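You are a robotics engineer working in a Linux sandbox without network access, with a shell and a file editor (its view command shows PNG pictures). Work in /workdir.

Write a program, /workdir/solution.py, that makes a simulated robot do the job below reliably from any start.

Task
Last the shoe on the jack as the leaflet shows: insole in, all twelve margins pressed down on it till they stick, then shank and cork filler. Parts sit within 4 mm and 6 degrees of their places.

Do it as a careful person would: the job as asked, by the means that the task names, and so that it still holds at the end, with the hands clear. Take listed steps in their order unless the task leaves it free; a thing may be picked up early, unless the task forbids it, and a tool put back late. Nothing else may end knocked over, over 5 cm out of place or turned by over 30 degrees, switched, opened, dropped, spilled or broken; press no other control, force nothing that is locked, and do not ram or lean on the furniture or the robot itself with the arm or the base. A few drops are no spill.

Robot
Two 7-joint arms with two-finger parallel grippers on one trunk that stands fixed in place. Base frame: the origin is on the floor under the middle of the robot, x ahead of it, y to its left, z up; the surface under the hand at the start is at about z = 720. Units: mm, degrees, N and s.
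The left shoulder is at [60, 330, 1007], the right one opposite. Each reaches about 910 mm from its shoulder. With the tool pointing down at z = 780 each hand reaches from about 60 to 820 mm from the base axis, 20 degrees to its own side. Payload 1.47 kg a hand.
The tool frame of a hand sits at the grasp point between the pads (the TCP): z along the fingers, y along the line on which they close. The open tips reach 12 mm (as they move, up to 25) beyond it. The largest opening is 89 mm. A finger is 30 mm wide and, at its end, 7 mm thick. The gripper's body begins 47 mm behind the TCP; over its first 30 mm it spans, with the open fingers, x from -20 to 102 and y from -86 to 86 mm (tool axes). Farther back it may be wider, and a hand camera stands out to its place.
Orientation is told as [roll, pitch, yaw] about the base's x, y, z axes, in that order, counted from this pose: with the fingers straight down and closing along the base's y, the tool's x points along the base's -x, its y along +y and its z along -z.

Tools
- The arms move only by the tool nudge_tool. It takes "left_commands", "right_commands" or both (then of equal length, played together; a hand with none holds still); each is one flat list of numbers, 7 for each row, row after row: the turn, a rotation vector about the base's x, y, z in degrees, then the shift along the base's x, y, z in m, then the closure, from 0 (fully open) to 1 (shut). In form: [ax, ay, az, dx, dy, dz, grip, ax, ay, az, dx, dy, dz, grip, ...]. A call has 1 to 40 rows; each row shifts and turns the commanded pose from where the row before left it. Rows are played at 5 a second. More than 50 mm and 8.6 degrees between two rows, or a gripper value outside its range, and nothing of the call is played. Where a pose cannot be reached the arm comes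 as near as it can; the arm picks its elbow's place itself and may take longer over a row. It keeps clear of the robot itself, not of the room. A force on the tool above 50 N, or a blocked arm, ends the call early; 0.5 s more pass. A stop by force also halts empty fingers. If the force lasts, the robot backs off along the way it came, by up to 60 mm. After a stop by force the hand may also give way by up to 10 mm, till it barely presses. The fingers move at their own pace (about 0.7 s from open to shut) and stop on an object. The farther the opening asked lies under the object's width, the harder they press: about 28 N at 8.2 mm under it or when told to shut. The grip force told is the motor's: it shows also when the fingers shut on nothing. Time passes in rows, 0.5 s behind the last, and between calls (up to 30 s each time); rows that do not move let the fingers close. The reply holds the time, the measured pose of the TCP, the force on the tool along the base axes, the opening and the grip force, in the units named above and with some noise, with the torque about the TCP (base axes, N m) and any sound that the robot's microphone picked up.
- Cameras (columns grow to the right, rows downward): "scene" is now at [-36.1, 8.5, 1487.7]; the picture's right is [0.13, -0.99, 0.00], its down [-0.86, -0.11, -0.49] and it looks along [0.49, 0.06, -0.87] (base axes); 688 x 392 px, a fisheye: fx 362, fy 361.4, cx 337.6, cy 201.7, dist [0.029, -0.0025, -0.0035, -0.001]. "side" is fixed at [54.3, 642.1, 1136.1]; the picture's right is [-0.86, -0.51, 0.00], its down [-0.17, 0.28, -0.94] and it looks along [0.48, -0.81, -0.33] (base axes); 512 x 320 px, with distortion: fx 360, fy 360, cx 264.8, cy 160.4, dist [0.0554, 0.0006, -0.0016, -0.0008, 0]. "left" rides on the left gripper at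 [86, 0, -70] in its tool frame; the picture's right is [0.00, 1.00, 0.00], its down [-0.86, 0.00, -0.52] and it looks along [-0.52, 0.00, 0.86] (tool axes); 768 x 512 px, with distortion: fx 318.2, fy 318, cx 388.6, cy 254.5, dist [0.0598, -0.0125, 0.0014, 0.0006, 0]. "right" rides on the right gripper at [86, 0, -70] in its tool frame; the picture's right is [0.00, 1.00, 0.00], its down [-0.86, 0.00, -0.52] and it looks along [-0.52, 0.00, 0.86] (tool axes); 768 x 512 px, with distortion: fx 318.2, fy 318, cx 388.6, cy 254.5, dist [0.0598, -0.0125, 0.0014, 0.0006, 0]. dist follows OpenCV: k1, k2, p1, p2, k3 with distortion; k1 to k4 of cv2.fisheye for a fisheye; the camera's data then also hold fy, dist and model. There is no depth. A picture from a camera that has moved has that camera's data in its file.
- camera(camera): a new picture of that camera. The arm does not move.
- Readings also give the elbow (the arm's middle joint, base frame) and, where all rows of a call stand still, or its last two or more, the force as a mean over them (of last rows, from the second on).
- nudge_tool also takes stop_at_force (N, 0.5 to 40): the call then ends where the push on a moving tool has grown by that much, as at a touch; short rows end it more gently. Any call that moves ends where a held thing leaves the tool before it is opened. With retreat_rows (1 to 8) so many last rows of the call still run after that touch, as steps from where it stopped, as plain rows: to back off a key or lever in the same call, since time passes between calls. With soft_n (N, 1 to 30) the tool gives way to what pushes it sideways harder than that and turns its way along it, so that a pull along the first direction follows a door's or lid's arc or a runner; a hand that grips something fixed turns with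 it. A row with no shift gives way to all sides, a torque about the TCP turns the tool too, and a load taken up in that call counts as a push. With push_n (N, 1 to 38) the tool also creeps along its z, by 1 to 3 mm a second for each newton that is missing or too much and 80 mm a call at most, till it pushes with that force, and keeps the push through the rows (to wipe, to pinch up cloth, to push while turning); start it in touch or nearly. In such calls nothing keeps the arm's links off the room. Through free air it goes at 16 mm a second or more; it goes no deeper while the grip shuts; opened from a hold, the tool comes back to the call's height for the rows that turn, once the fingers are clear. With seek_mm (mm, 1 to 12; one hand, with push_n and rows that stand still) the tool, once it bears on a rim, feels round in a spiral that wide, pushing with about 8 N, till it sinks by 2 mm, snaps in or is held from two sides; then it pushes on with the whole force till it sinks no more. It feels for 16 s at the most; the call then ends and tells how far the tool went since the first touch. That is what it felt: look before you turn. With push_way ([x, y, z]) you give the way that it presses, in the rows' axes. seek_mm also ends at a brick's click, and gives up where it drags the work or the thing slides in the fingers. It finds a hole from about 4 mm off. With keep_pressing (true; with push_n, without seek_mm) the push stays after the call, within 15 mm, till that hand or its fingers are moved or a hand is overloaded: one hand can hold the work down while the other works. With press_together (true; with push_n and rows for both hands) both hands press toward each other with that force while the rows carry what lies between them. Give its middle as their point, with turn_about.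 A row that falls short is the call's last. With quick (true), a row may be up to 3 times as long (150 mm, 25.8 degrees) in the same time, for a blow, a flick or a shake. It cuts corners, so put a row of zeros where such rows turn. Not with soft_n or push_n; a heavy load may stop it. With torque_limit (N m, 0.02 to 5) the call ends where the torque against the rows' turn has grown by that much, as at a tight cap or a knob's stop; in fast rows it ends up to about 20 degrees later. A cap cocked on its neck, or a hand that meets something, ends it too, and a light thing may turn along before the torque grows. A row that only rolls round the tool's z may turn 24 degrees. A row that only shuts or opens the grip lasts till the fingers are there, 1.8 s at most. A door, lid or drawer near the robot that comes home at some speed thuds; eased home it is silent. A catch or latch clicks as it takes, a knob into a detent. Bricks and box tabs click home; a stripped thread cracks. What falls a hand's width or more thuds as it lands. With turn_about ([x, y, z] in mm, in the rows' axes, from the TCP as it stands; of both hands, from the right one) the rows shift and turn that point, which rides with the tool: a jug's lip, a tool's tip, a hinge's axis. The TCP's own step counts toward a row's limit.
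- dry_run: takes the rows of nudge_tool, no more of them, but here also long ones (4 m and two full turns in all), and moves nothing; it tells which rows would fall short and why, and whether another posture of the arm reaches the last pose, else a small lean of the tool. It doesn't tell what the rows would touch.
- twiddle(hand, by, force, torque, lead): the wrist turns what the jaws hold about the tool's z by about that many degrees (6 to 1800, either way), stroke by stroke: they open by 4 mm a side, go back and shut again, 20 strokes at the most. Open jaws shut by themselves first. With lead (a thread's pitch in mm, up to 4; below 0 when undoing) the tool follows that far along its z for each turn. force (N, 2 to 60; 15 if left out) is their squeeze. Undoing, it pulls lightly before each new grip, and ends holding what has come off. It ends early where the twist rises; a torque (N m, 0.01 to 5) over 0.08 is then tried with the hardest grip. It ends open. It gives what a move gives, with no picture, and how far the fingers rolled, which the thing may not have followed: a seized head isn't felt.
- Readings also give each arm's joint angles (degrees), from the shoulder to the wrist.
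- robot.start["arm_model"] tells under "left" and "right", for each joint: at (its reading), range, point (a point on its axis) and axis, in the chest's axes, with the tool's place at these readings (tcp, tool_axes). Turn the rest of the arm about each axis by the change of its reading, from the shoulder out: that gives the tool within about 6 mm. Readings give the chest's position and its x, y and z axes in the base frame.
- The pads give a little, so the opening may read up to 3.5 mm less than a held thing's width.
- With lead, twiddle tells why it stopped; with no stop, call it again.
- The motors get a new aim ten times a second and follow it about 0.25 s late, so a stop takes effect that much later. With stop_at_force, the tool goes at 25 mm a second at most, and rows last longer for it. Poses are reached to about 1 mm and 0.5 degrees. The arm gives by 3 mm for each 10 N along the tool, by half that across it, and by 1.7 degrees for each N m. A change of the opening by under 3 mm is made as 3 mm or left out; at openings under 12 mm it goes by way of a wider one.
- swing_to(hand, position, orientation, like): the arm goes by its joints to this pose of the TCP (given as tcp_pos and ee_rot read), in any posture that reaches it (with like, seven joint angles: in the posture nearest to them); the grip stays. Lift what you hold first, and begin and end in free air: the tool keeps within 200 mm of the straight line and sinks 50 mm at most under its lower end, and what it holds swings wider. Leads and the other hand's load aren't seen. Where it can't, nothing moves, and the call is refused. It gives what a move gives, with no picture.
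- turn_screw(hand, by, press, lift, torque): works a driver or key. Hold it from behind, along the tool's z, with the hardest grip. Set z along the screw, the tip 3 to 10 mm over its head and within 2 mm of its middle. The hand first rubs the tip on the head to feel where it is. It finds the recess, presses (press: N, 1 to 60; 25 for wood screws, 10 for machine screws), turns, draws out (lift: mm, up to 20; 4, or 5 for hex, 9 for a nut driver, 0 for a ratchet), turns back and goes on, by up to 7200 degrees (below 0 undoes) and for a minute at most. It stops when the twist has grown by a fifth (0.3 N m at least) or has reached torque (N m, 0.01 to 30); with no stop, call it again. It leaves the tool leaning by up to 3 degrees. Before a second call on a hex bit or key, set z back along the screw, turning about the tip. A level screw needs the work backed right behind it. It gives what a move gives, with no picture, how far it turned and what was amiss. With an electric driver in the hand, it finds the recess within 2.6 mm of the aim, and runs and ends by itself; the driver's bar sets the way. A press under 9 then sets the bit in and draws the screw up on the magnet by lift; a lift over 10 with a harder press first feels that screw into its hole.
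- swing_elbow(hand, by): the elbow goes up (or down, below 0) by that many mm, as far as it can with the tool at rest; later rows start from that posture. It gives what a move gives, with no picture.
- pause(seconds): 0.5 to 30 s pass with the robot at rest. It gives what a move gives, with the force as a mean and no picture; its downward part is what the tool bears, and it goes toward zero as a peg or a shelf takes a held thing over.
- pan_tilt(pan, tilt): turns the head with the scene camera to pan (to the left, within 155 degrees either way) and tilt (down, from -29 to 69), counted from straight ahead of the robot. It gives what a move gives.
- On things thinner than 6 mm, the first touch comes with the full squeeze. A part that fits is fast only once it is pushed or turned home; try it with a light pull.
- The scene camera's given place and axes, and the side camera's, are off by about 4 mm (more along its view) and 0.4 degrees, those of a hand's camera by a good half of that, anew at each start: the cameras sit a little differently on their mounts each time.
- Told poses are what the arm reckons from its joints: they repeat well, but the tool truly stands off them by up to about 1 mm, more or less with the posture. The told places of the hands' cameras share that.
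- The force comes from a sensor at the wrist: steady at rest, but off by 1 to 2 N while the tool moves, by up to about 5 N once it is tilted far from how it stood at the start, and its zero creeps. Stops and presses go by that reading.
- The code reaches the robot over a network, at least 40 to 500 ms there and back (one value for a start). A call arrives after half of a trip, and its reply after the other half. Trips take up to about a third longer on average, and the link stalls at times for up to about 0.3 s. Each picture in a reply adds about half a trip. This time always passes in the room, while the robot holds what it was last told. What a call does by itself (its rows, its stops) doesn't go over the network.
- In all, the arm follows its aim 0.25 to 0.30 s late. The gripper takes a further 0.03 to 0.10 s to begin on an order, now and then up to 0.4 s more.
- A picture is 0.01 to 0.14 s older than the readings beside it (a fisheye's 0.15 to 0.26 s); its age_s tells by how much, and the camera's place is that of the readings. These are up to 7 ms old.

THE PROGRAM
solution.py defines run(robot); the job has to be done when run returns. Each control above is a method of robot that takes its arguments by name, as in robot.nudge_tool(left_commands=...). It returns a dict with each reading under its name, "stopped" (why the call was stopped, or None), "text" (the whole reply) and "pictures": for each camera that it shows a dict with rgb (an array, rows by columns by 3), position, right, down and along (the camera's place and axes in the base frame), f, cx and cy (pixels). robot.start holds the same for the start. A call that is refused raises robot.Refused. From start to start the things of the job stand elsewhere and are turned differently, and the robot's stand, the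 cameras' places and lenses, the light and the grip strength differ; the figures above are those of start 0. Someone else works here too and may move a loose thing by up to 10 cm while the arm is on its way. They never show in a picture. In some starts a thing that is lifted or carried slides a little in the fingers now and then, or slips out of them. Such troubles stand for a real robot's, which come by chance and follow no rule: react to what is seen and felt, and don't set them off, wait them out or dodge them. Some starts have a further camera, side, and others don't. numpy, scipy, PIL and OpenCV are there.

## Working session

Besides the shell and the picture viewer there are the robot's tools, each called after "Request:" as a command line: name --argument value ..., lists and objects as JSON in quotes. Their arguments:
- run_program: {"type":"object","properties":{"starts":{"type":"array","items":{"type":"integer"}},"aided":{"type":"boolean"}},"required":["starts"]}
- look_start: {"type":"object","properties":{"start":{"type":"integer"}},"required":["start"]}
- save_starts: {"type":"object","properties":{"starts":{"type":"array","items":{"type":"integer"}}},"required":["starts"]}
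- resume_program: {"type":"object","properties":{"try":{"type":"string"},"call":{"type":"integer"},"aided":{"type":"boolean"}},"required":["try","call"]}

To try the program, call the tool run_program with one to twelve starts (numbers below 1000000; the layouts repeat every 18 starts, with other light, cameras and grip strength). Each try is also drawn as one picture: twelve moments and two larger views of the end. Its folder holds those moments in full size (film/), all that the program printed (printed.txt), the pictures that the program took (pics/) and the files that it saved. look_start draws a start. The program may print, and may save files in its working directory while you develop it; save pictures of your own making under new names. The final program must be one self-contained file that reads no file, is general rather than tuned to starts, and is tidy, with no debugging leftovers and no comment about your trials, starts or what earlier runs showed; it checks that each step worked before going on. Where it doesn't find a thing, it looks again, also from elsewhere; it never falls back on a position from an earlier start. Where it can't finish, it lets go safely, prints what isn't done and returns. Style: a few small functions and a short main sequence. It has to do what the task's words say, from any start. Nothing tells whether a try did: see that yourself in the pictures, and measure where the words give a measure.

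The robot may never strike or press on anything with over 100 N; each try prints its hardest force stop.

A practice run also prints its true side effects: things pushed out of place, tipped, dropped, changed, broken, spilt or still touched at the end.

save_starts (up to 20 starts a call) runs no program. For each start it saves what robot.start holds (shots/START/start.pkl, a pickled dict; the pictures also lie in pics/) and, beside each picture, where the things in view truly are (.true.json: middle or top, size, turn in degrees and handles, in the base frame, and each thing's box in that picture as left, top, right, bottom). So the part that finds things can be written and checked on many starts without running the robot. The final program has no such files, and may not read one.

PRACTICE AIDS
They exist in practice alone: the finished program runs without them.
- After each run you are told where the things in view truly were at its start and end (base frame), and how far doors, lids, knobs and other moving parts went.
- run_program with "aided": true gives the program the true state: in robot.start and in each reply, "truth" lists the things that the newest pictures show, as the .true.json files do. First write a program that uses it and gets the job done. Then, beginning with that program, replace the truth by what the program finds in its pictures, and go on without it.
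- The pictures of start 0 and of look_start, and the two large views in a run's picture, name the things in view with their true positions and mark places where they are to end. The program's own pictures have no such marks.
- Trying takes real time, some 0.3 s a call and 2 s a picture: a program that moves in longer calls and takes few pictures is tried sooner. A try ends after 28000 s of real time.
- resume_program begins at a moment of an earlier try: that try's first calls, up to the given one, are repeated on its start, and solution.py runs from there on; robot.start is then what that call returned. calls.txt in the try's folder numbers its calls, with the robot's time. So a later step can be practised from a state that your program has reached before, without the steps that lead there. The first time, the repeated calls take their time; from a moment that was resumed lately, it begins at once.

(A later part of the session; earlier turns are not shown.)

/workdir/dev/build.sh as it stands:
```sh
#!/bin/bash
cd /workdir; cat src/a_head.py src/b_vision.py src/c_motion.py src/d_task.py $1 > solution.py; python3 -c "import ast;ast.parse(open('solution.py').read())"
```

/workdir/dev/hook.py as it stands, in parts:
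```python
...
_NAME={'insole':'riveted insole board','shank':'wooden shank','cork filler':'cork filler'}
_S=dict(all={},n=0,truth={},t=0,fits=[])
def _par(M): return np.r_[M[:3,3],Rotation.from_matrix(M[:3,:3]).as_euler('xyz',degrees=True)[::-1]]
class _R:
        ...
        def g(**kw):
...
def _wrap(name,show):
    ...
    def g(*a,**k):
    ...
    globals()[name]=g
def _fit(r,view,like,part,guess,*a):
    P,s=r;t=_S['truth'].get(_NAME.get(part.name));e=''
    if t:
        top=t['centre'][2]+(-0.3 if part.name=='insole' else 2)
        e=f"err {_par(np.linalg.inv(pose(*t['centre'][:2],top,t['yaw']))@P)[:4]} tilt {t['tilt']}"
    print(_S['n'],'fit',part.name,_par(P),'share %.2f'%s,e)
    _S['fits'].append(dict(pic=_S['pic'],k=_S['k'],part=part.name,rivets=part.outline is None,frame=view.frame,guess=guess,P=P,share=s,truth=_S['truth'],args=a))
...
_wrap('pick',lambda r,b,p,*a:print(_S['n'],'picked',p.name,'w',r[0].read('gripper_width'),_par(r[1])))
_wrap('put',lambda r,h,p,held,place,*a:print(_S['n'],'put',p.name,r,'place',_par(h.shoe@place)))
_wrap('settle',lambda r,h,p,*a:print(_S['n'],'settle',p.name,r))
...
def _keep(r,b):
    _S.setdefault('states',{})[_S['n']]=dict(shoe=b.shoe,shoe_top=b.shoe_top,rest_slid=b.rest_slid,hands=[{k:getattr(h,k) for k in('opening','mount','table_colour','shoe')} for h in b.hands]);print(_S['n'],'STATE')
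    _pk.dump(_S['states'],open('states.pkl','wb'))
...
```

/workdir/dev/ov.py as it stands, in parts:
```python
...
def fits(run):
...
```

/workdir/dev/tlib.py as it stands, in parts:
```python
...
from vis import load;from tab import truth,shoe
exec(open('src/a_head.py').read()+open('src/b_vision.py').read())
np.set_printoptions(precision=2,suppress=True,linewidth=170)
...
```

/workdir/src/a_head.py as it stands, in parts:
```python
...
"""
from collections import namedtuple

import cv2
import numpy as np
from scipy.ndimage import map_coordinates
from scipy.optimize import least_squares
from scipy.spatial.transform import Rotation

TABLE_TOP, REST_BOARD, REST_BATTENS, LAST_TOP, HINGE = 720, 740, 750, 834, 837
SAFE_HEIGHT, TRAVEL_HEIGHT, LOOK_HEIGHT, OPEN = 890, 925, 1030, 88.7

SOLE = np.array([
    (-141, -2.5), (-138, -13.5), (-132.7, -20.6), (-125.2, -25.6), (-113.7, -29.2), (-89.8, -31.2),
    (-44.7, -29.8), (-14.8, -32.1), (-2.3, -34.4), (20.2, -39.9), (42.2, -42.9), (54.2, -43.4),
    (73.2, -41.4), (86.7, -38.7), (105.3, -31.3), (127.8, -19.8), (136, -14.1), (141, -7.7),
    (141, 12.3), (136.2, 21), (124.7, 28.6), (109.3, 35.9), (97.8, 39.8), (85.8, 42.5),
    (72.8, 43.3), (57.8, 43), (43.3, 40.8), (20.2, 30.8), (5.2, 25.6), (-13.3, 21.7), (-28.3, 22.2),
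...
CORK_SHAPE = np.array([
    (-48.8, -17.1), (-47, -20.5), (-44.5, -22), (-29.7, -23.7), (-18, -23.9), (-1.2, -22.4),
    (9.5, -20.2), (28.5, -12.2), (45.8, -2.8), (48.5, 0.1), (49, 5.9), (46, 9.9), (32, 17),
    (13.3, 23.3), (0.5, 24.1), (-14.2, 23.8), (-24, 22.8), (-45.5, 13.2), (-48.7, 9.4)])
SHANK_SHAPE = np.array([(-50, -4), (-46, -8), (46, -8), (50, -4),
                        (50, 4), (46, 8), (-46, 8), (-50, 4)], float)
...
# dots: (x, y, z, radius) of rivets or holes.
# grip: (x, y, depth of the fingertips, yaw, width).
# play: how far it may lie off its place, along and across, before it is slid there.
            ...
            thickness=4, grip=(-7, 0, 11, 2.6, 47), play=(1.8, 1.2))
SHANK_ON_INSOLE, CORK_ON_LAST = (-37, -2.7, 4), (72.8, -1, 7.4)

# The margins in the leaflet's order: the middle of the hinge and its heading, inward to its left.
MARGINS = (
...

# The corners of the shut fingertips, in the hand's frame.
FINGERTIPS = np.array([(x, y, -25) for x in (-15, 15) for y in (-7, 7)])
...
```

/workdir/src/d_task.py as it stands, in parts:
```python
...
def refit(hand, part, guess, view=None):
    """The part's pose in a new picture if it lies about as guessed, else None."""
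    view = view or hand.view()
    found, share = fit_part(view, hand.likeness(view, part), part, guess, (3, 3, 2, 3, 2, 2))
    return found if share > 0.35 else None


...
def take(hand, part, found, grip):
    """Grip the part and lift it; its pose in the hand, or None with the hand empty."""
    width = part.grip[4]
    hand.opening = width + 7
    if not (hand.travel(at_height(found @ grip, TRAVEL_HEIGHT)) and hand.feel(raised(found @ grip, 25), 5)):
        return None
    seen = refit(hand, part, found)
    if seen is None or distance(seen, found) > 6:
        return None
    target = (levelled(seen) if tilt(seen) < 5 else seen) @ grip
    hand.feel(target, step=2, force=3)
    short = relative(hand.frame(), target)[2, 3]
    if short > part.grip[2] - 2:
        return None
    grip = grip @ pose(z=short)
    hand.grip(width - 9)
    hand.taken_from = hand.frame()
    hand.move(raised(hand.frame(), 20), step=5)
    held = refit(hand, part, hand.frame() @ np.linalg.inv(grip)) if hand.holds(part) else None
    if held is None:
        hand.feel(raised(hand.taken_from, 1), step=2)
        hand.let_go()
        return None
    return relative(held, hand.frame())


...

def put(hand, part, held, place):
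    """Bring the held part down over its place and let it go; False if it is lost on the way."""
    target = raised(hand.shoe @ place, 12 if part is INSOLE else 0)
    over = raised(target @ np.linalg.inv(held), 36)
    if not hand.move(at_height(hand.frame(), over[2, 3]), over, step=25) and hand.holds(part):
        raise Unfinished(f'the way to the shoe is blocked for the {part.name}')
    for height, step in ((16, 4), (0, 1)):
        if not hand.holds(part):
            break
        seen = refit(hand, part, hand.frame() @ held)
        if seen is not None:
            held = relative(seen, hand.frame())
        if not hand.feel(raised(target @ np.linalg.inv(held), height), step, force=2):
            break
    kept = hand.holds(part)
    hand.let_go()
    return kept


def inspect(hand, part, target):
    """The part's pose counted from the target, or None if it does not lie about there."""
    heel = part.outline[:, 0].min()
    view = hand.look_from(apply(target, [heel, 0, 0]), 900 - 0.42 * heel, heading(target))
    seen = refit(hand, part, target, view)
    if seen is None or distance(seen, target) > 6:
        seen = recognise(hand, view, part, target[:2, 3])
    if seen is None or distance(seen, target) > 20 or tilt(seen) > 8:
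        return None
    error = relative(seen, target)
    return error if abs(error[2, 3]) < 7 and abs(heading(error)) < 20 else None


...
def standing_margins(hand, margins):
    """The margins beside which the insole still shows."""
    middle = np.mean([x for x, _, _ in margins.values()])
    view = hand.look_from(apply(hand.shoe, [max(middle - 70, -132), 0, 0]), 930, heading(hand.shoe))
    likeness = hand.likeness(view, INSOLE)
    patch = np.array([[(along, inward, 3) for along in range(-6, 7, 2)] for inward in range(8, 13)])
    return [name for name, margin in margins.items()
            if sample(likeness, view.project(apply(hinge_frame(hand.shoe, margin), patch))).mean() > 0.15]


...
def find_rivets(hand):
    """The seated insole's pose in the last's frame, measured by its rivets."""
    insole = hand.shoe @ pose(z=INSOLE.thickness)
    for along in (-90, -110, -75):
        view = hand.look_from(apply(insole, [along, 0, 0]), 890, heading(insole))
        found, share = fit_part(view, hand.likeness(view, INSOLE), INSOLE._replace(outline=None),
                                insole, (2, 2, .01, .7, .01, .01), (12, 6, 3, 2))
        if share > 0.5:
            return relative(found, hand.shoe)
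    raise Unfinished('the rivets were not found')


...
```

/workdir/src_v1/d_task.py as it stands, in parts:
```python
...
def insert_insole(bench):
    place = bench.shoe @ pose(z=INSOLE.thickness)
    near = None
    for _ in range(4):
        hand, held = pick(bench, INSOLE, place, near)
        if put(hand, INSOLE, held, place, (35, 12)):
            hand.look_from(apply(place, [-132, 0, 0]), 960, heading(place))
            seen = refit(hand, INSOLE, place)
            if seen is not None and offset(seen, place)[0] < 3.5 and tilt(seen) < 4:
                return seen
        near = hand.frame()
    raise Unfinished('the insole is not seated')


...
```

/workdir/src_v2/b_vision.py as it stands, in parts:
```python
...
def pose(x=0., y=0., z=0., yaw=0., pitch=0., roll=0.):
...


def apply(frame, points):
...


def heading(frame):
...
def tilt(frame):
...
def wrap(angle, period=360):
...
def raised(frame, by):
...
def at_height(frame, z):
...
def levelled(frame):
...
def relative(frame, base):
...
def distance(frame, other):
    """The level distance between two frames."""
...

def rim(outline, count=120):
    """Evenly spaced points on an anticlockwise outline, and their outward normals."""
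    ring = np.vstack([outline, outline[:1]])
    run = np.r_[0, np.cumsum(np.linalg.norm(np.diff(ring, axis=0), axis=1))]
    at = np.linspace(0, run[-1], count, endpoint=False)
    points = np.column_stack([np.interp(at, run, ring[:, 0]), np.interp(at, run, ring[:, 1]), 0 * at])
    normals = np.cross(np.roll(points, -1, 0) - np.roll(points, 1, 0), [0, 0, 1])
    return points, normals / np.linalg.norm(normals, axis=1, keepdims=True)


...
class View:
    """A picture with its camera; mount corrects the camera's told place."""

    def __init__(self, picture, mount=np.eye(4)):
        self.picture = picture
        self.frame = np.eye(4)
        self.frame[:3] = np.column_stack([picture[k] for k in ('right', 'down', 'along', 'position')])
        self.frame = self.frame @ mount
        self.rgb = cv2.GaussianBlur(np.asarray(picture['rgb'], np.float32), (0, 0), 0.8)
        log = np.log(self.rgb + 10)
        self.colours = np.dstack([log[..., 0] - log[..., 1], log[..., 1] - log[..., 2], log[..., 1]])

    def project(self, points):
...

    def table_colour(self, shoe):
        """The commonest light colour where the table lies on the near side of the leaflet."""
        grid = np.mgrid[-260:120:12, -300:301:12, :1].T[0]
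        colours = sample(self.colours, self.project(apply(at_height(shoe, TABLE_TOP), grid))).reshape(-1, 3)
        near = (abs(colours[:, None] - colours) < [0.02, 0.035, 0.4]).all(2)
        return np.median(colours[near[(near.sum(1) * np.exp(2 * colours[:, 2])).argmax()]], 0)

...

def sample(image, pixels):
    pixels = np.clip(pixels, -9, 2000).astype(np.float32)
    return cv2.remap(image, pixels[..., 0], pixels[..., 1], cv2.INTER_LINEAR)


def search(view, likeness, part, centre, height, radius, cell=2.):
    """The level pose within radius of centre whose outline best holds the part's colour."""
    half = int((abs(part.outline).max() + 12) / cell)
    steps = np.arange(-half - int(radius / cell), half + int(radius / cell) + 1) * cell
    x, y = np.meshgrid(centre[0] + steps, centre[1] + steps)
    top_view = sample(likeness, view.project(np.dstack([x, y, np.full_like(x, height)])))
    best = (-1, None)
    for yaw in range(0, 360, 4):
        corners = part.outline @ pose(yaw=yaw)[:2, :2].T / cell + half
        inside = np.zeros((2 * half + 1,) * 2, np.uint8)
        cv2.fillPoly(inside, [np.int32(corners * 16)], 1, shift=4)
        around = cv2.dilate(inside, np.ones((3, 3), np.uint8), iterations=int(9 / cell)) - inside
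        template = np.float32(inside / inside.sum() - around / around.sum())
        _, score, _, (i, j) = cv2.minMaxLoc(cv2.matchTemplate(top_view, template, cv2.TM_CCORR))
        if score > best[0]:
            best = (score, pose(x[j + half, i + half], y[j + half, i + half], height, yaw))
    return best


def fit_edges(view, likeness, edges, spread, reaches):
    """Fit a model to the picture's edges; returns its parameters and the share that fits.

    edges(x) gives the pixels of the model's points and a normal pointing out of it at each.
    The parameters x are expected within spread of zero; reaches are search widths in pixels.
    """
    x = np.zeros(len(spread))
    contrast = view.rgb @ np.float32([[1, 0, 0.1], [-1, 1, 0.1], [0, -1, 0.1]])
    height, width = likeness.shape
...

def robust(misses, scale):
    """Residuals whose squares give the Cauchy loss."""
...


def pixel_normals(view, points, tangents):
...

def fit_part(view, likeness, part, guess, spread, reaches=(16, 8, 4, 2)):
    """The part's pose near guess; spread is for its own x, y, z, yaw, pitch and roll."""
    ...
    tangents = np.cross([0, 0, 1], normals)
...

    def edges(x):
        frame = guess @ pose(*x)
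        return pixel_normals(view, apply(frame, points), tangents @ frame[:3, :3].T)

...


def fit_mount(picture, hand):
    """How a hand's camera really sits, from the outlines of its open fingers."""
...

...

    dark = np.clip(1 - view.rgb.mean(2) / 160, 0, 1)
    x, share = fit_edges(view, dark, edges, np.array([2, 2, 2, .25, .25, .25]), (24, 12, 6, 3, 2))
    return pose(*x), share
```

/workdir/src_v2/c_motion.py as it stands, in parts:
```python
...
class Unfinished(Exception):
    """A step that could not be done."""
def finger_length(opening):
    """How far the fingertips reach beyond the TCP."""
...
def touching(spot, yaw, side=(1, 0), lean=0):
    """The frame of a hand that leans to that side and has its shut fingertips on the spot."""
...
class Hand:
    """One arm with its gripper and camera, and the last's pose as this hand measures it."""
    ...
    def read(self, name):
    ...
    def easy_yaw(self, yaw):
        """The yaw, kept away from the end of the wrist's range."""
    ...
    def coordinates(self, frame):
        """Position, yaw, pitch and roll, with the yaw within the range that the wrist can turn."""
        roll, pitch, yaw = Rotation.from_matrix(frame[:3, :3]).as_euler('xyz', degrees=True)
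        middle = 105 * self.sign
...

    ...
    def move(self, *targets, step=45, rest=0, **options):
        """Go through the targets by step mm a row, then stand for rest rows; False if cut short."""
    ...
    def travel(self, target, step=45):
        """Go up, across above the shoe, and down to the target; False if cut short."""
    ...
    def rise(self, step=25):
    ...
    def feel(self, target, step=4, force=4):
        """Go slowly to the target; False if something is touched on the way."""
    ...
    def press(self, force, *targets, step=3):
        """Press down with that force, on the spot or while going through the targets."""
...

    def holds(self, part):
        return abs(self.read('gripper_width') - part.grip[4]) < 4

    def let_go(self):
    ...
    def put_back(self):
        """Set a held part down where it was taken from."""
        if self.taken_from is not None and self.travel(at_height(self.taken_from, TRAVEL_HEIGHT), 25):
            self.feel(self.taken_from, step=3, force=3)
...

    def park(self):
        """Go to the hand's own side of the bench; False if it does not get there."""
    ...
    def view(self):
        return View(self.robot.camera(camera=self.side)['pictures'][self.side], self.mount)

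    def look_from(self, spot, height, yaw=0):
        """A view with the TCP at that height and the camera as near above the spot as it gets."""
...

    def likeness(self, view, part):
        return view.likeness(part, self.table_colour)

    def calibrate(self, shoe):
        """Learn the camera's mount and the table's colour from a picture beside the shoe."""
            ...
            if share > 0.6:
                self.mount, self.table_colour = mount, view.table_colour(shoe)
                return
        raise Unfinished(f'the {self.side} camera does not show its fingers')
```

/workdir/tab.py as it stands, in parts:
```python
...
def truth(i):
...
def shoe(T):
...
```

View /tmp/a.png

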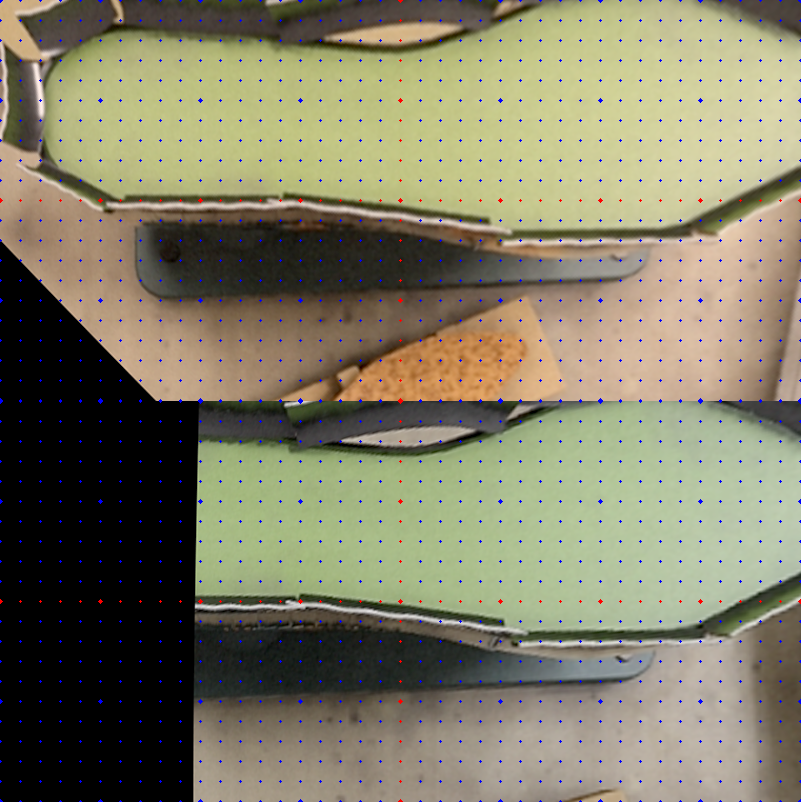

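```bash
cd /workdir && python3 - <<'E'
def sub(s,a,b,n=1):
    assert s.count(a)>=1,a
    return s.replace(a,b)
def between(s,a,b,new):
    i=s.index(a);j=s.index(b,i);return s[:i]+new+s[j:]
s=open('src/a_head.py').read()
s=sub(s,"""TABLE_TOP, REST_BOARD, REST_BATTENS, LAST_TOP, HINGE = 720, 740, 750, 834, 837
SAFE_HEIGHT, TRAVEL_HEIGHT, LOOK_HEIGHT, OPEN = 890, 925, 1030, 88.7
""","""TABLE_TOP, JACK_BASE, REST_BOARD, REST_BATTENS, LAST_TOP, HINGE = 720, 730, 740, 750, 834, 837
SAFE_HEIGHT, TRAVEL_HEIGHT, LOOK_HEIGHT = 890, 925, 1030
OPEN, GRIP_DEPTH = 88.7, 12
""")
s=between(s,"# grip: (x, y, depth","SHANK_ON_INSOLE","""# grips: (x, y, yaw, width) of places where its edges run about parallel.
# rest: the middle of its rest, counted along the part, and that rest's half width.
# play: how far it may lie off its place, along and across, before it is slid there.
Part = namedtuple('Part', 'name outline colours spread dots thickness grips rest play',
                  defaults=[(), 0, (), None, None])
LAST = Part('last', SOLE, ((-0.2, 0.05, 0.2), (-0.28, 0.4, -0.1)), (0.07, 0.12, 0.5))
INSOLE = Part('insole', SOLE, ((0.01, 0.15, 0), (0.03, 0.26, -0.4)), (0.03, 0.055, 0.45),
              dots=((-72, -2.7, 1.2, 2.4), (-2, -2.7, 1.2, 2.4)), thickness=3.4,
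              grips=((-26, -4.1, -3.4, 56), (-110, -0.4, -1.5, 60.5)), rest=(0, 35), play=(1.8, 1.8))
SHANK = Part('shank', SHANK_SHAPE, ((0.1, -0.13, -0.3), (0.34, 0.16, -0.55)), (0.05, 0.07, 0.35),
             dots=((-35, 0, 0, 2.75), (35, 0, 0, 2.75)), thickness=4,
             grips=((0, 0, 0, 16),), rest=(80, 25), play=(2, 2))
CORK = Part('cork filler', CORK_SHAPE, ((0.24, 0.33, -0.1), (0.34, 0.52, -0.4)), (0.06, 0.1, 0.4),
            thickness=4, grips=((-7, 0, 2.6, 47), (-30, 0, 2, 47), (7, 0.5, 4, 46.5)),
            rest=(-67, 25), play=(1.8, 1.2))
""")
s=sub(s,"# The margins in the leaflet","""# A level rectangle: the frame in the middle of its top, and its half length and half width.
Block = namedtuple('Block', 'frame size')

# The margins in the leaflet""")
open('src/a_head.py','w').write(s)

s=open('src/b_vision.py').read()
s=sub(s,"def rim(outline, count=120):","""def angles(frame):
    \"\"\"Yaw, pitch and roll.\"\"\"
    return Rotation.from_matrix(frame[:3, :3]).as_euler('xyz', degrees=True)[::-1]


def gap(points, block):
    \"\"\"How far the points stay outside the block, seen from above; below 0 if one is inside.\"\"\"
    return (abs(apply(np.linalg.inv(block.frame), points)[..., :2]) - block.size).max(-1).min()


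def upturned(part):
    \"\"\"The part as it looks when it lies face down, with its frame in the face that is up.\"\"\"
    return part._replace(outline=part.outline[::-1] * [1, -1], dots=(),
                         grips=[(x, -y, -yaw, width) for x, y, yaw, width in part.grips[1:]])


def rim(outline, count=120):""")
s=sub(s,'''    def __init__(self, picture, mount=np.eye(4)):
        self.picture = picture
''','''    def __init__(self, picture, mount=np.eye(4), table_colour=None):
        self.picture, self.table_colour, self.likenesses = picture, table_colour, {}
''')
s=between(s,"    def table_colour(self, shoe):","def sample(",'''    def learn_table_colour(self, shoe):
        """Take the commonest light colour where the table lies on the near side of the leaflet."""
        grid = apply(at_height(shoe, TABLE_TOP), np.mgrid[-260:120:12, -300:301:12, :1].T[0])
        colours = sample(self.colours, self.project(grid)).reshape(-1, 3)
        near = (abs(colours[:, None] - colours) < [0.02, 0.035, 0.4]).all(2)
        self.table_colour = np.median(colours[near[(near.sum(1) * np.exp(2 * colours[:, 2])).argmax()]], 0)

    def likeness(self, part):
        """How well each pixel has the part's colour, from 0 to 1."""
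        if part.name not in self.likenesses:
            first, last = (self.table_colour + part.colours) / part.spread
            away, axis = self.colours / part.spread - first, last - first
            away -= np.clip(away @ axis / (axis @ axis), 0, 1)[..., None] * axis
            self.likenesses[part.name] = np.exp(-0.5 * (away ** 2).sum(2)).astype(np.float32)
        return self.likenesses[part.name]


''')
s=sub(s,'''def search(view, likeness, part, centre, height, radius, cell=2.):
    """The level pose within radius of centre whose outline best holds the part's colour."""''','''def search(view, part, centre, height, radius, roll=0, cell=2.):
    """Where within radius of centre the part's outline, narrowed by the roll, best holds its colour."""''')
s=sub(s,"top_view = sample(likeness, view","top_view = sample(view.likeness(part), view")
s=sub(s,"corners = part.outline @ pose(yaw=yaw)[:2, :2].T","corners = part.outline @ pose(yaw=yaw, roll=roll)[:2, :2].T")
s=between(s,"def fit_edges(","def robust(",'''def find_edges(view, likeness, pixels, normals, reach):
    """Where the likeness ends along the normals, within reach of the pixels, and how surely."""
    contrast = view.rgb @ np.float32([[1, 0, 0.1], [-1, 1, 0.1], [0, -1, 0.1]])
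    lines = pixels[:, None] + np.arange(-reach - 3, reach + 3.01, 0.25)[:, None] * normals[:, None]
    along = normals[:, None, ::-1] * [1, -1]
    colour, like = (sum(sample(image, lines + k * along) for k in (-1.5, 0, 1.5)) / 3
                    for image in (contrast, likeness))
    step = np.linalg.norm(colour[:, 16:-8] - colour[:, 8:-16], axis=2)
    leaves = np.clip(like[:, :-24] - like[:, 24:], 0, 1)
    rows, best = np.arange(len(pixels)), (np.sqrt(step) * np.minimum(leaves, 0.3)).argmax(1)
    visible = ((pixels > 3) & (pixels < np.array(likeness.shape[::-1]) - 4)).all(1)
    weight = visible * np.minimum(leaves[rows, best] / 0.2, 1) * np.minimum(step[rows, best] / 4, 1)
    return lines[rows, best + 12], normals, weight


def fit_edges(likenesses, edges, spread, reaches):
    """Fit a model to the edges in one or more views; its parameters and the share that fits.

    edges(x, view) gives the pixels of the model's points and a normal pointing out of it at each.
    The parameters x are expected within spread of zero; reaches are search widths in pixels.
    """
    x = np.zeros(len(spread))
    for reach in reaches:
        finds = [find_edges(view, like, *edges(x, view), reach) for view, like in likenesses.items()]
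        found, normals, weight = map(np.concatenate, zip(*finds))

        def misses(x):
            return ((np.vstack([edges(x, view)[0] for view in likenesses]) - found) * normals).sum(1)

        scale = max(reach / 5, 0.5)
        x = least_squares(lambda x: np.r_[weight * robust(misses(x), scale), x / spread], x,
                          x_scale=spread, max_nfev=15).x
    return x, np.mean((abs(misses(x)) < 1.5) & (weight > 0.4))


''')
s=between(s,"def fit_part(","def fit_mount(",'''def silhouette(part, camera):
    """Points and tangents of the part's edges for a camera at that place, all in the part's frame."""
    points, normals = rim(part.outline) if part.outline is not None else np.zeros((2, 0, 3))
    points[((camera - points) * normals).sum(1) > 0, 2] -= part.thickness / 2
    tangents = np.cross([0, 0, 1], normals)
    for *centre, radius in part.dots:
        axis = (camera - centre) / np.linalg.norm(camera - centre) if centre[2] else [0, 0, 1]
        ring = np.cross(axis, rim(np.array([(1, 0), (0, 1), (-1, 0), (0, -1)]), 12)[0])
        ring /= np.linalg.norm(ring, axis=1, keepdims=True)
        points = np.vstack([points, centre + radius * ring])
        tangents = np.vstack([tangents, np.cross(ring, axis)])
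    return points, tangents


def fit_part(views, part, guess, spread, reaches=(16, 8, 4, 2)):
    """The part's pose near guess; spread is for its own x, y, z, yaw, pitch and roll."""
    shapes = {view: silhouette(part, relative(view.frame, guess)[:3, 3]) for view in views}

    def edges(x, view):
        frame, (points, tangents) = guess @ pose(*x), shapes[view]
        return pixel_normals(view, apply(frame, points), tangents @ frame[:3, :3].T)

    x, share = fit_edges({view: view.likeness(part) for view in views}, edges, np.array(spread), reaches)
    return guess @ pose(*x), share


''')
s=sub(s,"""    def edges(x):
        view.frame = told""","""    def edges(x, view):
        view.frame = told""")
s=sub(s,"fit_edges(view, dark, edges,","fit_edges({view: dark}, edges,")
open('src/b_vision.py','w').write(s)

s=open('src/c_motion.py').read()
s=sub(s,"roll, pitch, yaw = Rotation.from_matrix(frame[:3, :3]).as_euler('xyz', degrees=True)","yaw, pitch, roll = angles(frame)")
s=sub(s,'''    def holds(self, part):
        return abs(self.read('gripper_width') - part.grip[4]) < 4
''','''    def holds(self):
        return 2.5 < self.read('gripper_width') - self.opening < 13
''')
s=sub(s,"['pictures'][self.side], self.mount)","['pictures'][self.side], self.mount, self.table_colour)")
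s=sub(s,'''    def likeness(self, view, part):
        return view.likeness(part, self.table_colour)

''','')
s=sub(s,"""                self.mount, self.table_colour = mount, view.table_colour(shoe)
""","""                view.learn_table_colour(shoe)
                self.mount, self.table_colour = mount, view.table_colour
""")
open('src/c_motion.py','w').write(s)
E
cat > /tmp/new_mid.py <<'E'


# ---------------------------------------------------------------- finding things

class Bench:
    """The robot's hands and what is known of the shoe and the rests."""

    def __init__(self, robot):
        self.robot = robot
        self.left, self.right = self.hands = Hand(robot, 'left'), Hand(robot, 'right')
        self.shoe, self.shoe_top = None, HINGE + 23
        self.rest, self.rest_slid = None, np.zeros(3)

    def use(self, hand):
        """Make way for this hand."""
        for other in self.hands:
            if other is not hand and not other.park():
                raise Unfinished(f'the {other.side} hand does not get out of the way')
        return hand

    def hands_for(self, frame):
        """Both hands, first the one on the side of the shoe where the frame lies."""
        return self.hands if relative(frame, self.shoe)[1, 3] > 20 else self.hands[::-1]

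    def blocks(self):
        """What stands in the way on the table: the jack's base, and the rest that is in use."""
        return [Block(at_height(self.shoe, JACK_BASE), (130, 46)), *filter(None, [self.rest])]

    def overview(self, part, centre, height, radius):
        """Where the head's camera sees the part, roughly."""
        self.use(None)
        view = View(self.robot.camera(camera='scene')['pictures']['scene'])
        view.learn_table_colour(pose(500, 0))
        return search(view, part, centre, height, radius)


def measure_last(hand, rough):
    """The last's pose as this hand sees it, or None."""
    hand.calibrate(rough)
    view = hand.look_from(apply(rough, [-110, 0, 0]), LOOK_HEIGHT, heading(rough))
    score, guess = search(view, LAST, rough[:2, 3], LAST_TOP, 60)
    if score < 0.3:
        return None
    view = hand.look_from(apply(guess, [-132, 0, 0]), 960, heading(guess))
    found, share = fit_part([view], LAST, guess, (4, 4, .01, 3, .01, .01))
    return found if share > 0.45 else None


def find_shoe(bench):
    for pan in (None, 0, -25, 25):
        if pan is not None:
            bench.robot.pan_tilt(pan=pan, tilt=55)
        score, rough = bench.overview(LAST, (500, 0), LAST_TOP, 400)
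        if score < 0.25:
            continue
        for hand in bench.right, bench.left:
            bench.shoe = hand.shoe = measure_last(bench.use(hand), rough)
        if all(hand.shoe is not None for hand in bench.hands):
            return
    raise Unfinished('the last was not found')


def recognise(views, part, centre):
    """The face of the part that is up (itself or its upturned twin) and its pose, or None."""
    best, best_share = None, 0.5
    for roll, level in product((0, 55), (REST_BATTENS, TABLE_TOP, HINGE)):
        for face in [part] if part is SHANK else [part, upturned(part)]:
            score, guess = search(views[0], face, centre, level + part.thickness + roll / 5, 200, roll)
            for way in {roll, -roll} if score > 0.15 else ():
                found, share = fit_part(views, face, guess @ pose(roll=way), (6, 6, 8, 4, 6, 10), (12, 6, 3, 2))
                if share > best_share and tilt(found) < 85:
                    best, best_share = (face, found), share
        if best_share > 0.9:
            break
    return best


def locate(bench, part, near=None):
    """Look for the part where it was last, where the head sees it, then round the jack."""
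    def places():
        if near is not None:
            yield near
        yield bench.overview(part, bench.shoe[:2, 3], REST_BATTENS + part.thickness, 330)[1]
        for along, across in product((0, -170, 120), (-130, 130)):
            yield bench.shoe @ pose(along, across)

    for place in places():
        hand = bench.use(bench.hands_for(place)[0])
        spots = [place[:2, 3] + bench.shoe[:2, 1] * outward * hand.sign - [100, 0] for outward in (35, 130)]
        seen = recognise([hand.look_from(spot, LOOK_HEIGHT) for spot in spots], part, place[:2, 3])
        if seen is not None:
            face, found = seen
            backward = part is SHANK and abs(heading(relative(found, bench.shoe))) > 90
            return face, found @ pose(yaw=180 * backward)
    raise Unfinished(f'the {part.name} was not found')


def refit(hand, part, guess, view=None):
    """The part's pose in a new picture if it lies about as guessed, else None."""
    found, share = fit_part([view or hand.view()], part, guess, (3, 3, 3, 3, 2, 3))
    return found if share > 0.35 else None


# ---------------------------------------------------------------- making room for the gripper

def on_rest(part, found):
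    return tilt(found) < 5 and abs(found[2, 3] - part.thickness - REST_BATTENS) < 4


def grasp(found, grip, turn):
    """The hand's frame for a grip from the heel (turn 0) or from the toe (180), the fingers upright."""
    x, y, yaw, width = grip
    spot = found @ pose(x, y, 0, yaw + turn)
    yaw, pitch, _ = angles(spot)
    lower_edge = spot[2, 3] - abs(spot[2, 1]) * width / 2
    tips = pose(*spot[:2, 3], max(lower_edge - GRIP_DEPTH, TABLE_TOP - 1), yaw, pitch * (abs(pitch) > 5))
    return tips @ pose(z=finger_length(width))


def clearance(bench, frame, opening):
    """The gap between the shoe's outline and those parts of the gripper that go below its top."""
    knuckle = np.interp(opening, [8, 30, 64, OPEN], [56, 65, 78.5, 86])
    boxes = [(0, 15, opening / 2 + 8, -25), (0, 9, knuckle, 40), (0, 37, 52, 47),
             (-52, 53, 22, 65), (30, 30, 35, 80)]
    points = apply(frame, np.vstack([SQUARE * [long, wide, 0] + [x, 0, z] for x, long, wide, z in boxes]))
    low = apply(np.linalg.inv(bench.shoe), points[points[:, 2] < bench.shoe_top])
    return min((-cv2.pointPolygonTest(np.float32(SOLE), (x, y), True) for x, y, _ in low), default=99)


def has_room(bench, found, grip, turn, spare):
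    """Whether the gripper keeps off the shoe, and its fingers off what stands higher than the part."""
    frame, opening = grasp(found, grip, turn), grip[3] + 7
    fingers = apply(frame, SQUARE * [15, opening / 2 + 8, 0] - [0, 0, finger_length(opening)])
    return (all(gap(fingers, block) > spare or fingers[:, 2].mean() + GRIP_DEPTH > block.frame[2, 3]
                for block in bench.blocks())
            and clearance(bench, frame, opening) > spare + (7 if bench.shoe_top > HINGE + 10 else 4))


def can_slide(bench, part, found, shift):
    """Whether the part may be slid that far: on its rest, with its rest, or over the free table."""
    moved, (base, *_) = pose(*shift) @ found, bench.blocks()
    if on_rest(part, found) and bench.rest is not None:
        if part is INSOLE:
            return gap(moved[:3, 3], Block(bench.rest.frame, (45, 22))) < 0
        board = apply(bench.rest.frame, SQUARE * [*bench.rest.size, 0])
        return np.linalg.norm(bench.rest_slid + shift) < 42 and gap(board + shift, base) >= min(gap(board, base), 5)
    edge = apply(found, rim(part.outline)[0])
    return (gap(moved[:3, 3], Block(bench.shoe @ pose(-35, 0), (155, 235))) < 0
            and all(gap(edge + shift, block) > min(gap(edge, block), 0) - 3 for block in bench.blocks()))


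def slides(bench, part, found):
    """The shifts by which the part can be slid, the shortest first, downhill or outward first."""
    first = found[:3, 2] if tilt(found) > 5 else bench.shoe[:3, 1] * relative(found, bench.shoe)[1, 3]
    turns = sorted(range(-165, 181, 15), key=abs)
    ways = [pose(yaw=np.degrees(np.arctan2(first[1], first[0])) + turn)[:3, 0] for turn in turns]
    for length in range(4, 200, 4):
        ways = [way for way in ways if can_slide(bench, part, found, way * length)]
        yield from (way * length for way in ways)


def plan(bench, part, found, place, stuck):
    """A hand, a grip that reaches both part and place, and the slide (or None) that has to come first."""
    def reaches(hand, grip, turn):
        take, give = (grasp(at, grip, turn) @ pose(yaw=-4 * hand.sign) for at in (found, hand.shoe @ place))
        return hand.reaches(at_height(take, TRAVEL_HEIGHT), take, at_height(give, TRAVEL_HEIGHT), give)

    grips = part.grips[:1] if part is CORK else part.grips
    steep = abs(angles(found)[2]) > 28
    for hand in map(bench.use, bench.hands_for(found)):
        options = [(grip, turn) for turn in (0, 180) for grip in grips if reaches(hand, grip, turn)]
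        for option in options:
            if found[2, 3] > LAST_TOP - 10 or not (stuck or steep) and has_room(bench, found, *option, 0):
                return hand, option, None
        for shift in slides(bench, part, found):
            for option in options if np.linalg.norm(shift) > 10 * (stuck or steep) else ():
                if has_room(bench, pose(*shift) @ found, *option, 6):
                    return hand, option, shift
    raise Unfinished(f'the gripper finds no way to the {part.name}')


def rub(hand, touch, force, motion=None, step=3):
    """Press with the shut fingertips at the touch, and take what lies there along by the motion."""
    hand.opening = 0
    if hand.travel(at_height(touch, TRAVEL_HEIGHT)) and hand.feel(raised(touch, 15)):
        if not hand.feel(raised(touch, -8), step=1.5, force=1.5):
            hand.press(force)
            if motion is not None:
                hand.press(force, motion @ hand.frame(), step=step)
    hand.rise()


def slide(bench, hand, part, found, shift):
    """Slide the part by the shift; a filler that lies on its rest goes along with the rest."""
    spot, force = apply(found, [-37 * (part.name == INSOLE.name), 0, 0]), 3
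    if part.name != INSOLE.name and on_rest(part, found) and bench.rest is not None:
        spot, force = bench.rest.frame[:3, 3], 8
        bench.rest, bench.rest_slid = Block(pose(*shift) @ bench.rest.frame, bench.rest.size), bench.rest_slid + shift
    outward = bench.shoe[:3, 1] * relative(found, bench.shoe)[1, 3]
    for lean in range(0, 41, 10):
        touch = touching(spot, hand.easy_yaw(wrap(heading(found), 180)), outward, lean)
        way = [pose(*shift * part_way) @ touch for part_way in (0, 0.25, 0.5, 0.75, 1)]
        if min(clearance(bench, at, 0) for at in way) > 9 and hand.reaches(at_height(touch, TRAVEL_HEIGHT), *way):
            return rub(hand, touch, force, pose(*shift))
    raise Unfinished(f'the {part.name} lies too near the jack')


# ---------------------------------------------------------------- picking and placing

def take(hand, part, found, grip, turn):
    """Grip the part and lift it; its pose in the hand, or None with the hand empty."""
    hand.opening, over = grip[3] + 7, raised(grasp(found, grip, turn), 32)
    if not (hand.travel(at_height(over, TRAVEL_HEIGHT)) and hand.feel(over, 5)):
        return None
    seen = refit(hand, part, found)
    if seen is None or distance(seen, found) > 6:
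        return None
    target = grasp(seen, grip, turn)
    hand.feel(raised(target, 20), step=4)
    hand.feel(target, step=2, force=3)
    if hand.frame()[2, 3] > target[2, 3] + GRIP_DEPTH - 2:
        return None
    hand.grip(grip[3] - 10)
    hand.taken_from = hand.frame()
    hand.move(raised(hand.frame(), 20), step=5)
    held = refit(hand, part, hand.frame() @ relative(seen, hand.taken_from)) if hand.holds() else None
    if held is None:
        hand.feel(raised(hand.taken_from, 1), step=2)
        hand.let_go()
        return None
    return relative(held, hand.frame())


def hand_over(giver, taker, part, held, turn):
    """Pass a part that is held face down to the other hand; its pose in that hand, or None."""
    giver.travel(pose(380, 0, 1010, roll=-90 * giver.sign), step=25)
    if not giver.holds():
        return None
    face = giver.frame() @ held @ pose(z=-part.thickness, roll=180)
    x, y, yaw, width = max(part.grips, key=lambda grip: abs(grip[0] - relative(giver.frame(), face)[0, 3]))
    grip = pose(x, y, finger_length(width) - GRIP_DEPTH, yaw + turn)
    taker.opening, away = width + 18, face @ grip @ pose(z=120)
    arrived = taker.travel(away) and taker.feel(face @ grip @ pose(z=32), step=5)
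    face = refit(taker, part, face) if arrived else None
    if face is None or not taker.feel(face @ grip, step=2):
        taker.move(away, step=15)
        return None
    taker.grip(width - 10)
    giver.grip(giver.opening + 30)
    giver.taken_from, held = None, relative(face, taker.frame())
    giver.move(giver.frame() @ pose(z=120), step=15)
    giver.park()
    taker.move(at_height(taker.shoe, 1000) @ pose(yaw=turn) @ pose(y=0), step=25)
    return held


def pick(bench, part, place, near):
    """Find the part and take it; the hand, and the part's pose in that hand."""
    stuck = False
    for _ in range(8):
        face, near = locate(bench, part, near)
        hand, (grip, turn), shift = plan(bench, face, near, place, stuck)
        if shift is not None:
            slide(bench, hand, face, near, shift)
            stuck = False
            continue
        held = take(hand, face, near, grip, turn)
        if held is not None and face is not part:
            giver, hand = hand, next(other for other in bench.hands if other is not hand)
            held = hand_over(giver, hand, part, held, turn)
        if held is not None:
            return hand, held
        stuck = True
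    raise Unfinished(f'the {part.name} could not be picked up')
E
echo
```

```text
(no output)
```

```bash
cd /workdir && python3 - <<'E'
def sub(s,a,b,n=1):
    assert s.count(a)>=1,a
    return s.replace(a,b)
def between(s,a,b,new):
    i=s.index(a);j=s.index(b,i);return s[:i]+new+s[j:]
s=open('src/a_head.py').read()
s=sub(s,"from collections import namedtuple\n","from collections import namedtuple\nfrom functools import lru_cache\nfrom itertools import product\n")
s=sub(s,"from scipy.ndimage import map_coordinates\n","")
s=sub(s,"# rest: the middle","# handle: a further grip, by which the other hand can take it over.\n# rest: the middle")
s=sub(s,"""thickness grips rest play',
                  defaults=[(), 0, (), None, None])""","""thickness grips handle rest play',
                  defaults=[(), 0, (), None, None, None])""")
s=sub(s,"(-110, -0.4, -1.5, 60.5)), rest=(0, 35), play=(1.8, 1.8))","(-110, -0.4, -1.5, 60.5)), handle=(-68, -1.5, -3, 60),\n              rest=(0, 35), play=(1.8, 1.8))")
s=sub(s,"grips=((-7, 0, 2.6, 47), (-30, 0, 2, 47), (7, 0.5, 4, 46.5)),","grips=((-7, 0, 2.6, 47),), handle=(28, 2.5, 2, 42),")
s=sub(s,"# The corners of the shut","""SQUARE = np.array([(x, y, 0) for x, y in product(np.linspace(-1, 1, 13), repeat=2) if 1 in (abs(x), abs(y))])

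# The corners of the shut""")
open('src/a_head.py','w').write(s)
s=open('src/b_vision.py').read()
s=sub(s,"grips=[(x, -y, -yaw, width) for x, y, yaw, width in part.grips[1:]])","grips=[(x, -y, -yaw, width) for x, y, yaw, width in part.grips])")
s=sub(s,"for yaw in range(0, 360, 4):","for yaw in range(-88, 92 if part is SHANK else 272, 4):")
open('src/b_vision.py','w').write(s)
s=open('src/c_motion.py').read()
s=sub(s,"if self.taken_from is not None and self.travel(at_height(self.taken_from, TRAVEL_HEIGHT), 25):","if self.taken_from is not None and self.holds() and self.travel(raised(self.taken_from, 40), 25):")
open('src/c_motion.py','w').write(s)

old=open('src_v2/d_task.py').read()
s=open('/tmp/new_mid.py').read()+"\n\n"+old[old.index('def put('):]
s=sub(s,'''    def blocks(self):''','''    def note_rest(self, part, found):
        """Learn where a rest stands from the part that lies on it as it was laid out."""
        middle, half_width = part.rest
        self.rest = Block(at_height(levelled(found) @ pose(x=middle), REST_BOARD), (130, half_width))

    def blocks(self):''')
s=sub(s,'''            face, found = seen
            backward = part is SHANK and abs(heading(relative(found, bench.shoe))) > 90
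            return face, found @ pose(yaw=180 * backward)
''','''            return seen
''')
s=sub(s,"(3, 3, 3, 3, 2, 3))","(3, 3, 2, 3, 2, 2))")
s=sub(s,"tips = pose(*spot[:2, 3], max(lower_edge - GRIP_DEPTH, TABLE_TOP - 1), yaw, pitch * (abs(pitch) > 5))\n    return tips @ pose(z=finger_length(width))",
 "return pose(*spot[:2, 3], lower_edge, yaw, pitch * (abs(pitch) > 5)) @ pose(z=finger_length(width) - GRIP_DEPTH)")
s=between(s,"    fingers = apply(frame, SQUARE","def can_slide",'''    fingers = apply(frame, SQUARE * [15, opening / 2 + 8, 0] + [0, 0, GRIP_DEPTH - finger_length(opening)])
    higher = [block for block in bench.blocks() if block.frame[2, 3] > fingers[:, 2].mean() - 3]
    return (all(gap(fingers, block) > spare for block in higher)
            and clearance(bench, frame, opening) > spare + (7 if bench.shoe_top > HINGE + 10 else 4))


''')
s=between(s,"def can_slide","def slides",'''def can_slide(bench, part, found, shift):
    """Whether the part may be slid that far: on its rest, with its rest, or over the free table."""
    def keeps_off(points, block, by):
        return gap(points + shift, block) > min(gap(points, block) - 1, by)

    if on_rest(part, found) and bench.rest is not None:
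        if part.name == INSOLE.name:
            return gap(found[:3, 3] + shift, Block(bench.rest.frame, (45, 20))) < 0
        board = apply(bench.rest.frame, SQUARE * [*bench.rest.size, 0])
        return np.linalg.norm(bench.rest_slid + shift) < 42 and keeps_off(board, bench.blocks()[0], 5)
    edge = apply(found, rim(part.outline)[0])
    beside = [Block(bench.shoe @ pose(*at), (200, 400)) for at in ((-390, 0), (0, 635), (0, -635), (370, 0))]
    return (all(keeps_off(edge, block, -3) for block in bench.blocks() + beside[3:])
            and all(keeps_off(found[:3, 3], block, 0) for block in beside[:3]))


''')
s=between(s,"    for length in range(4, 200, 4):","def rub(",'''    for length in range(4, 200, 4):
        ways = [way for way in ways if can_slide(bench, part, found, way * length)]
        yield from (way * length for way in ways)


def plan(bench, part, found, place, stuck):
    """A hand, a grip that reaches both part and place, and the slide (or None) that has to come first."""
    @lru_cache
    def reaches(hand, grip, turn):
        take, give = (grasp(at, grip, turn) @ pose(yaw=-4 * hand.sign) for at in (found, hand.shoe @ place))
        return hand.reaches(at_height(take, TRAVEL_HEIGHT), take, at_height(give, TRAVEL_HEIGHT), give)

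    options = [(grip, turn) for turn in (0, 180) for grip in part.grips]
    on_shoe, must_slide = found[2, 3] > LAST_TOP - 10, stuck or tilt(found) > 28
    for hand in map(bench.use, bench.hands_for(found)):
        for option in options:
            if (on_shoe or not must_slide and has_room(bench, found, *option, 0)) and reaches(hand, *option):
                return hand, option, None
        for shift, option in product(slides(bench, part, found), options):
            if (np.linalg.norm(shift) > 10 * must_slide and has_room(bench, pose(*shift) @ found, *option, 6)
                    and reaches(hand, *option)):
                return hand, option, shift
    raise Unfinished(f'the gripper finds no way to the {part.name}')


''')
s=between(s,"def hand_over(","def put(",'''def hand_over(giver, taker, part, held, turn):
    """Pass a part that is held face down to the other hand; its pose in that hand, or None."""
    meeting = pose(380, 0, 1010)
    if not giver.travel(meeting @ pose(roll=-90 * giver.sign), step=25):
        return None
    x, y, yaw, width = part.handle
    grip, taker.opening = pose(x, y, finger_length(width) - GRIP_DEPTH, yaw + turn), width + 20
    face = giver.frame() @ held @ pose(z=-part.thickness, roll=180)
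    away = face @ grip @ pose(z=130)
    face = refit(taker, part, face) if taker.travel(away) and taker.feel(face @ grip @ pose(z=32), 5) else None
    if face is not None and taker.feel(face @ grip, step=2):
        taker.grip(width - 10)
    if not taker.holds():
        taker.grip(width + 20)
        taker.move(away, step=15)
        return None
    held = relative(face, taker.frame())
    giver.grip(giver.opening + 30)
    giver.move(giver.frame() @ pose(z=130), step=15)
    return held if giver.park() and taker.move(meeting, step=25) else None


def pick(bench, part, place, near):
    """Find the part and take it; the hand, and the part's pose in that hand."""
    stuck = False
    for _ in range(8):
        face, found = locate(bench, part, near)
        if on_rest(part, found) and (near is None or bench.rest is None or gap(found[:3, 3], bench.rest) > 0):
            bench.note_rest(part, found)
        hand, (grip, turn), shift = plan(bench, face, found, place, stuck)
        near, stuck = found, False
        if shift is not None:
            slide(bench, hand, face, found, shift)
            continue
        held = take(hand, face, found, grip, turn)
        stuck = held is None
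        if held is not None and face is not part:
            giver, hand = hand, bench.left if hand is bench.right else bench.right
            held = hand_over(giver, hand, part, held, turn)
            if held is None:
                bench.use(giver).put_back()
        if held is not None:
            return hand, held
    raise Unfinished(f'the {part.name} could not be picked up')


''')
s=s.replace("hand.holds(part)","hand.holds()")
s=sub(s,"seen = recognise(hand, view, part, target[:2, 3])","seen = refit(hand, part, search(view, part, target[:2, 3], target[2, 3], 20)[1], view)")
s=sub(s,"likeness = hand.likeness(view, INSOLE)","likeness = view.likeness(INSOLE)")
s=sub(s,"""fit_part(view, hand.likeness(view, INSOLE), INSOLE._replace(outline=None),
                                insole, (2, 2, .01, .7, .01, .01), (12, 6, 3, 2))""","""fit_part([view], INSOLE._replace(outline=None), insole,
                                (2, 2, .01, .7, .01, .01), (12, 6, 3, 2))""")
open('src/d_task.py','w').write(s)

s=open('dev/hook.py').read()
s=between(s,"def _fit(","_wrap('put'",'''def _err(part,P):
    t=_S['truth'].get(_NAME.get(part.name))
    return f"true {t['centre']} yaw {t['yaw']} tilt {t['tilt']}" if t else ''
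def _fit(r,views,part,guess,*a):
    P,s=r
    if len(views)==1: print(_S['n'],'fit',part.name,_par(P),'share %.2f'%s,_err(part,P))
    _S['fits'].append(dict(pic=_S['pic'],k=_S['k'],part=part.name,up=not part.dots if part.name=='insole' else part.outline[0][1]>0,rivets=part.outline is None,frame=views[-1].frame,frames=[v.frame for v in views],table=views[0].table_colour,guess=guess,P=P,share=s,truth=_S['truth'],args=a))
_wrap('fit_part',_fit)
_wrap('fit_mount',lambda r,*a:print(_S['n'],'mount',_par(r[0]),round(r[1],2)))
def _rec(r,views,part,c):
    F=[f for f in _S['fits'] if f['pic']==_S['pic']]
    best=[max([f['share'] for f in F if f['up']==u],default=0) for u in(False,True)]
    print(_S['n'],'recognise',part.name,None if r is None else('DOWN' if r[0] is not part else 'up'),'' if r is None else _par(r[1]),'shares %.2f %.2f'%tuple(best),len(F),_err(part,None))
_wrap('recognise',_rec)
_wrap('plan',lambda r,b,p,f,pl,st:print(_S['n'],'plan',r[0].side,r[1][0][0],r[1][1],'shift',None if r[2] is None else r[2][:2]@b.shoe[:2,:2],'at',_par(relative(f,b.shoe))[[0,1,3]],'clear %.1f'%clearance(b,grasp(f,*r[1]),r[1][0][3]+7),'stuck' if st else ''))
_wrap('take',lambda r,h,p,*a:print(_S['n'],'took',p.name,'w',h.read('gripper_width'),None if r is None else _par(r)))
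_wrap('hand_over',lambda r,g,h,p,*a:print(_S['n'],'handed',p.name,'w',h.read('gripper_width'),None if r is None else _par(r)))
''')
s=s.replace("rest_slid=b.rest_slid,","rest_slid=b.rest_slid,rest=b.rest and tuple(b.rest),")
open('dev/hook.py','w').write(s)
E
bash dev/build.sh && cat > /tmp/t.py <<'E'
import time
exec(open('solution.py').read())
from tab import truth,shoe
np.set_printoptions(precision=1,suppress=True)
class H:
    def __init__(s,side): s.side=side;s.sign=1 if side=='left' else -1
    def reaches(s,*a): return True
    def park(s): return True
for i in range(18):
    T=truth(i);c,y=shoe(T);b=Bench.__new__(Bench);b.left,b.right=b.hands=H('left'),H('right');b.shoe=b.left.shoe=b.right.shoe=pose(*c,834,y);b.rest_slid=np.zeros(3);o=[];t0=time.time()
    for p,n in((INSOLE,'riveted insole board'),(SHANK,'wooden shank'),(CORK,'cork filler')):
        b.shoe_top=860 if p is INSOLE else 841
        f=pose(*b.rest_slid)@pose(*T[n]['centre'][:2],750+p.thickness,T[n]['yaw']);b.note_rest(p,f)
        h,(g,turn),sh=plan(b,p,f,np.eye(4),False)
        if sh is not None and p is not INSOLE: b.rest_slid=b.rest_slid+sh
        o.append(f"{p.name[:4]} {g[0]} {turn} {'' if sh is None else sh[:2]@b.shoe[:2,:2]} c{clearance(b,grasp(f,g,turn),g[3]+7):.0f} |")
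    print(i,*o,round(time.time()-t0,1))
E
PYTHONPATH=. python3 /tmp/t.py
```

```text
Traceback (most recent call last):
  File "/tmp/t.py", line 2, in <module>
    exec(open('solution.py').read())
    ~~~~^^^^^^^^^^^^^^^^^^^^^^^^^^^^
  File "<string>", line 11, in <module>
ModuleNotFoundError: No module named 'cv2'
```

```bash
cd /workdir && echo $PYTHONPATH; sed -i '1s/.*/import time,sys;sys.path.insert(0,".")/' /tmp/t.py; python3 /tmp/t.py; cp /tmp/t.py dev/t_plan.py
```

```text
0 inso -26 0  c53 | shan 0 0  c67 | cork -7 0 [  0. -12.] c-1 | 0.2
1 inso -26 0  c30 | shan 0 0  c82 | cork -7 0  c23 | 0.0
2 inso -26 0  c77 | shan 0 0  c20 | cork -7 0 [  0. -16.] c-4 | 0.3
3 inso -26 0  c93 | shan 0 0  c38 | cork -7 0  c78 | 0.0
4 inso -26 0 [ 4.1 15.5] c-3 | shan 0 0  c8 | cork -7 0  c46 | 0.7
5 inso -26 0  c56 | shan 0 0 [ -7.2 -27. ] c-17 | cork -7 0  c54 | 0.2
6 inso -26 0  c74 | shan 0 0  c34 | cork -7 0 [  0. -12.] c0 | 0.2
7 inso -26 0  c55 | shan 0 0  c67 | cork -7 0 [ -0. -28.] c-17 | 0.3
8 inso -26 0  c85 | shan 0 0  c33 | cork -7 0  c69 | 0.0
9 inso -26 0  c37 | shan 0 180  c10 | cork -7 0  c74 | 0.0
10 inso -26 0  c39 | shan 0 0  c57 | cork -7 0  c80 | 0.0
11 inso -26 0  c83 | shan 0 0 [ -0. -12.] c1 | cork -7 0  c68 | 0.1
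12 inso -110 0  c12 | shan 0 0  c61 | cork -7 0 [ -0. -16.] c-4 | 0.2
13 inso -110 0  c9 | shan 0 0  c89 | cork -7 0  c80 | 0.0
14 inso -26 0  c15 | shan 0 0  c10 | cork -7 0  c51 | 0.0
15 inso -26 0  c92 | shan 0 0  c5 | cork -7 0  c21 | 0.0
16 inso -26 0  c69 | shan 0 0  c28 | cork -7 0  c63 | 0.0
17 inso -26 0  c72 | shan 0 0  c104 | cork -7 0  c51 | 0.0
```

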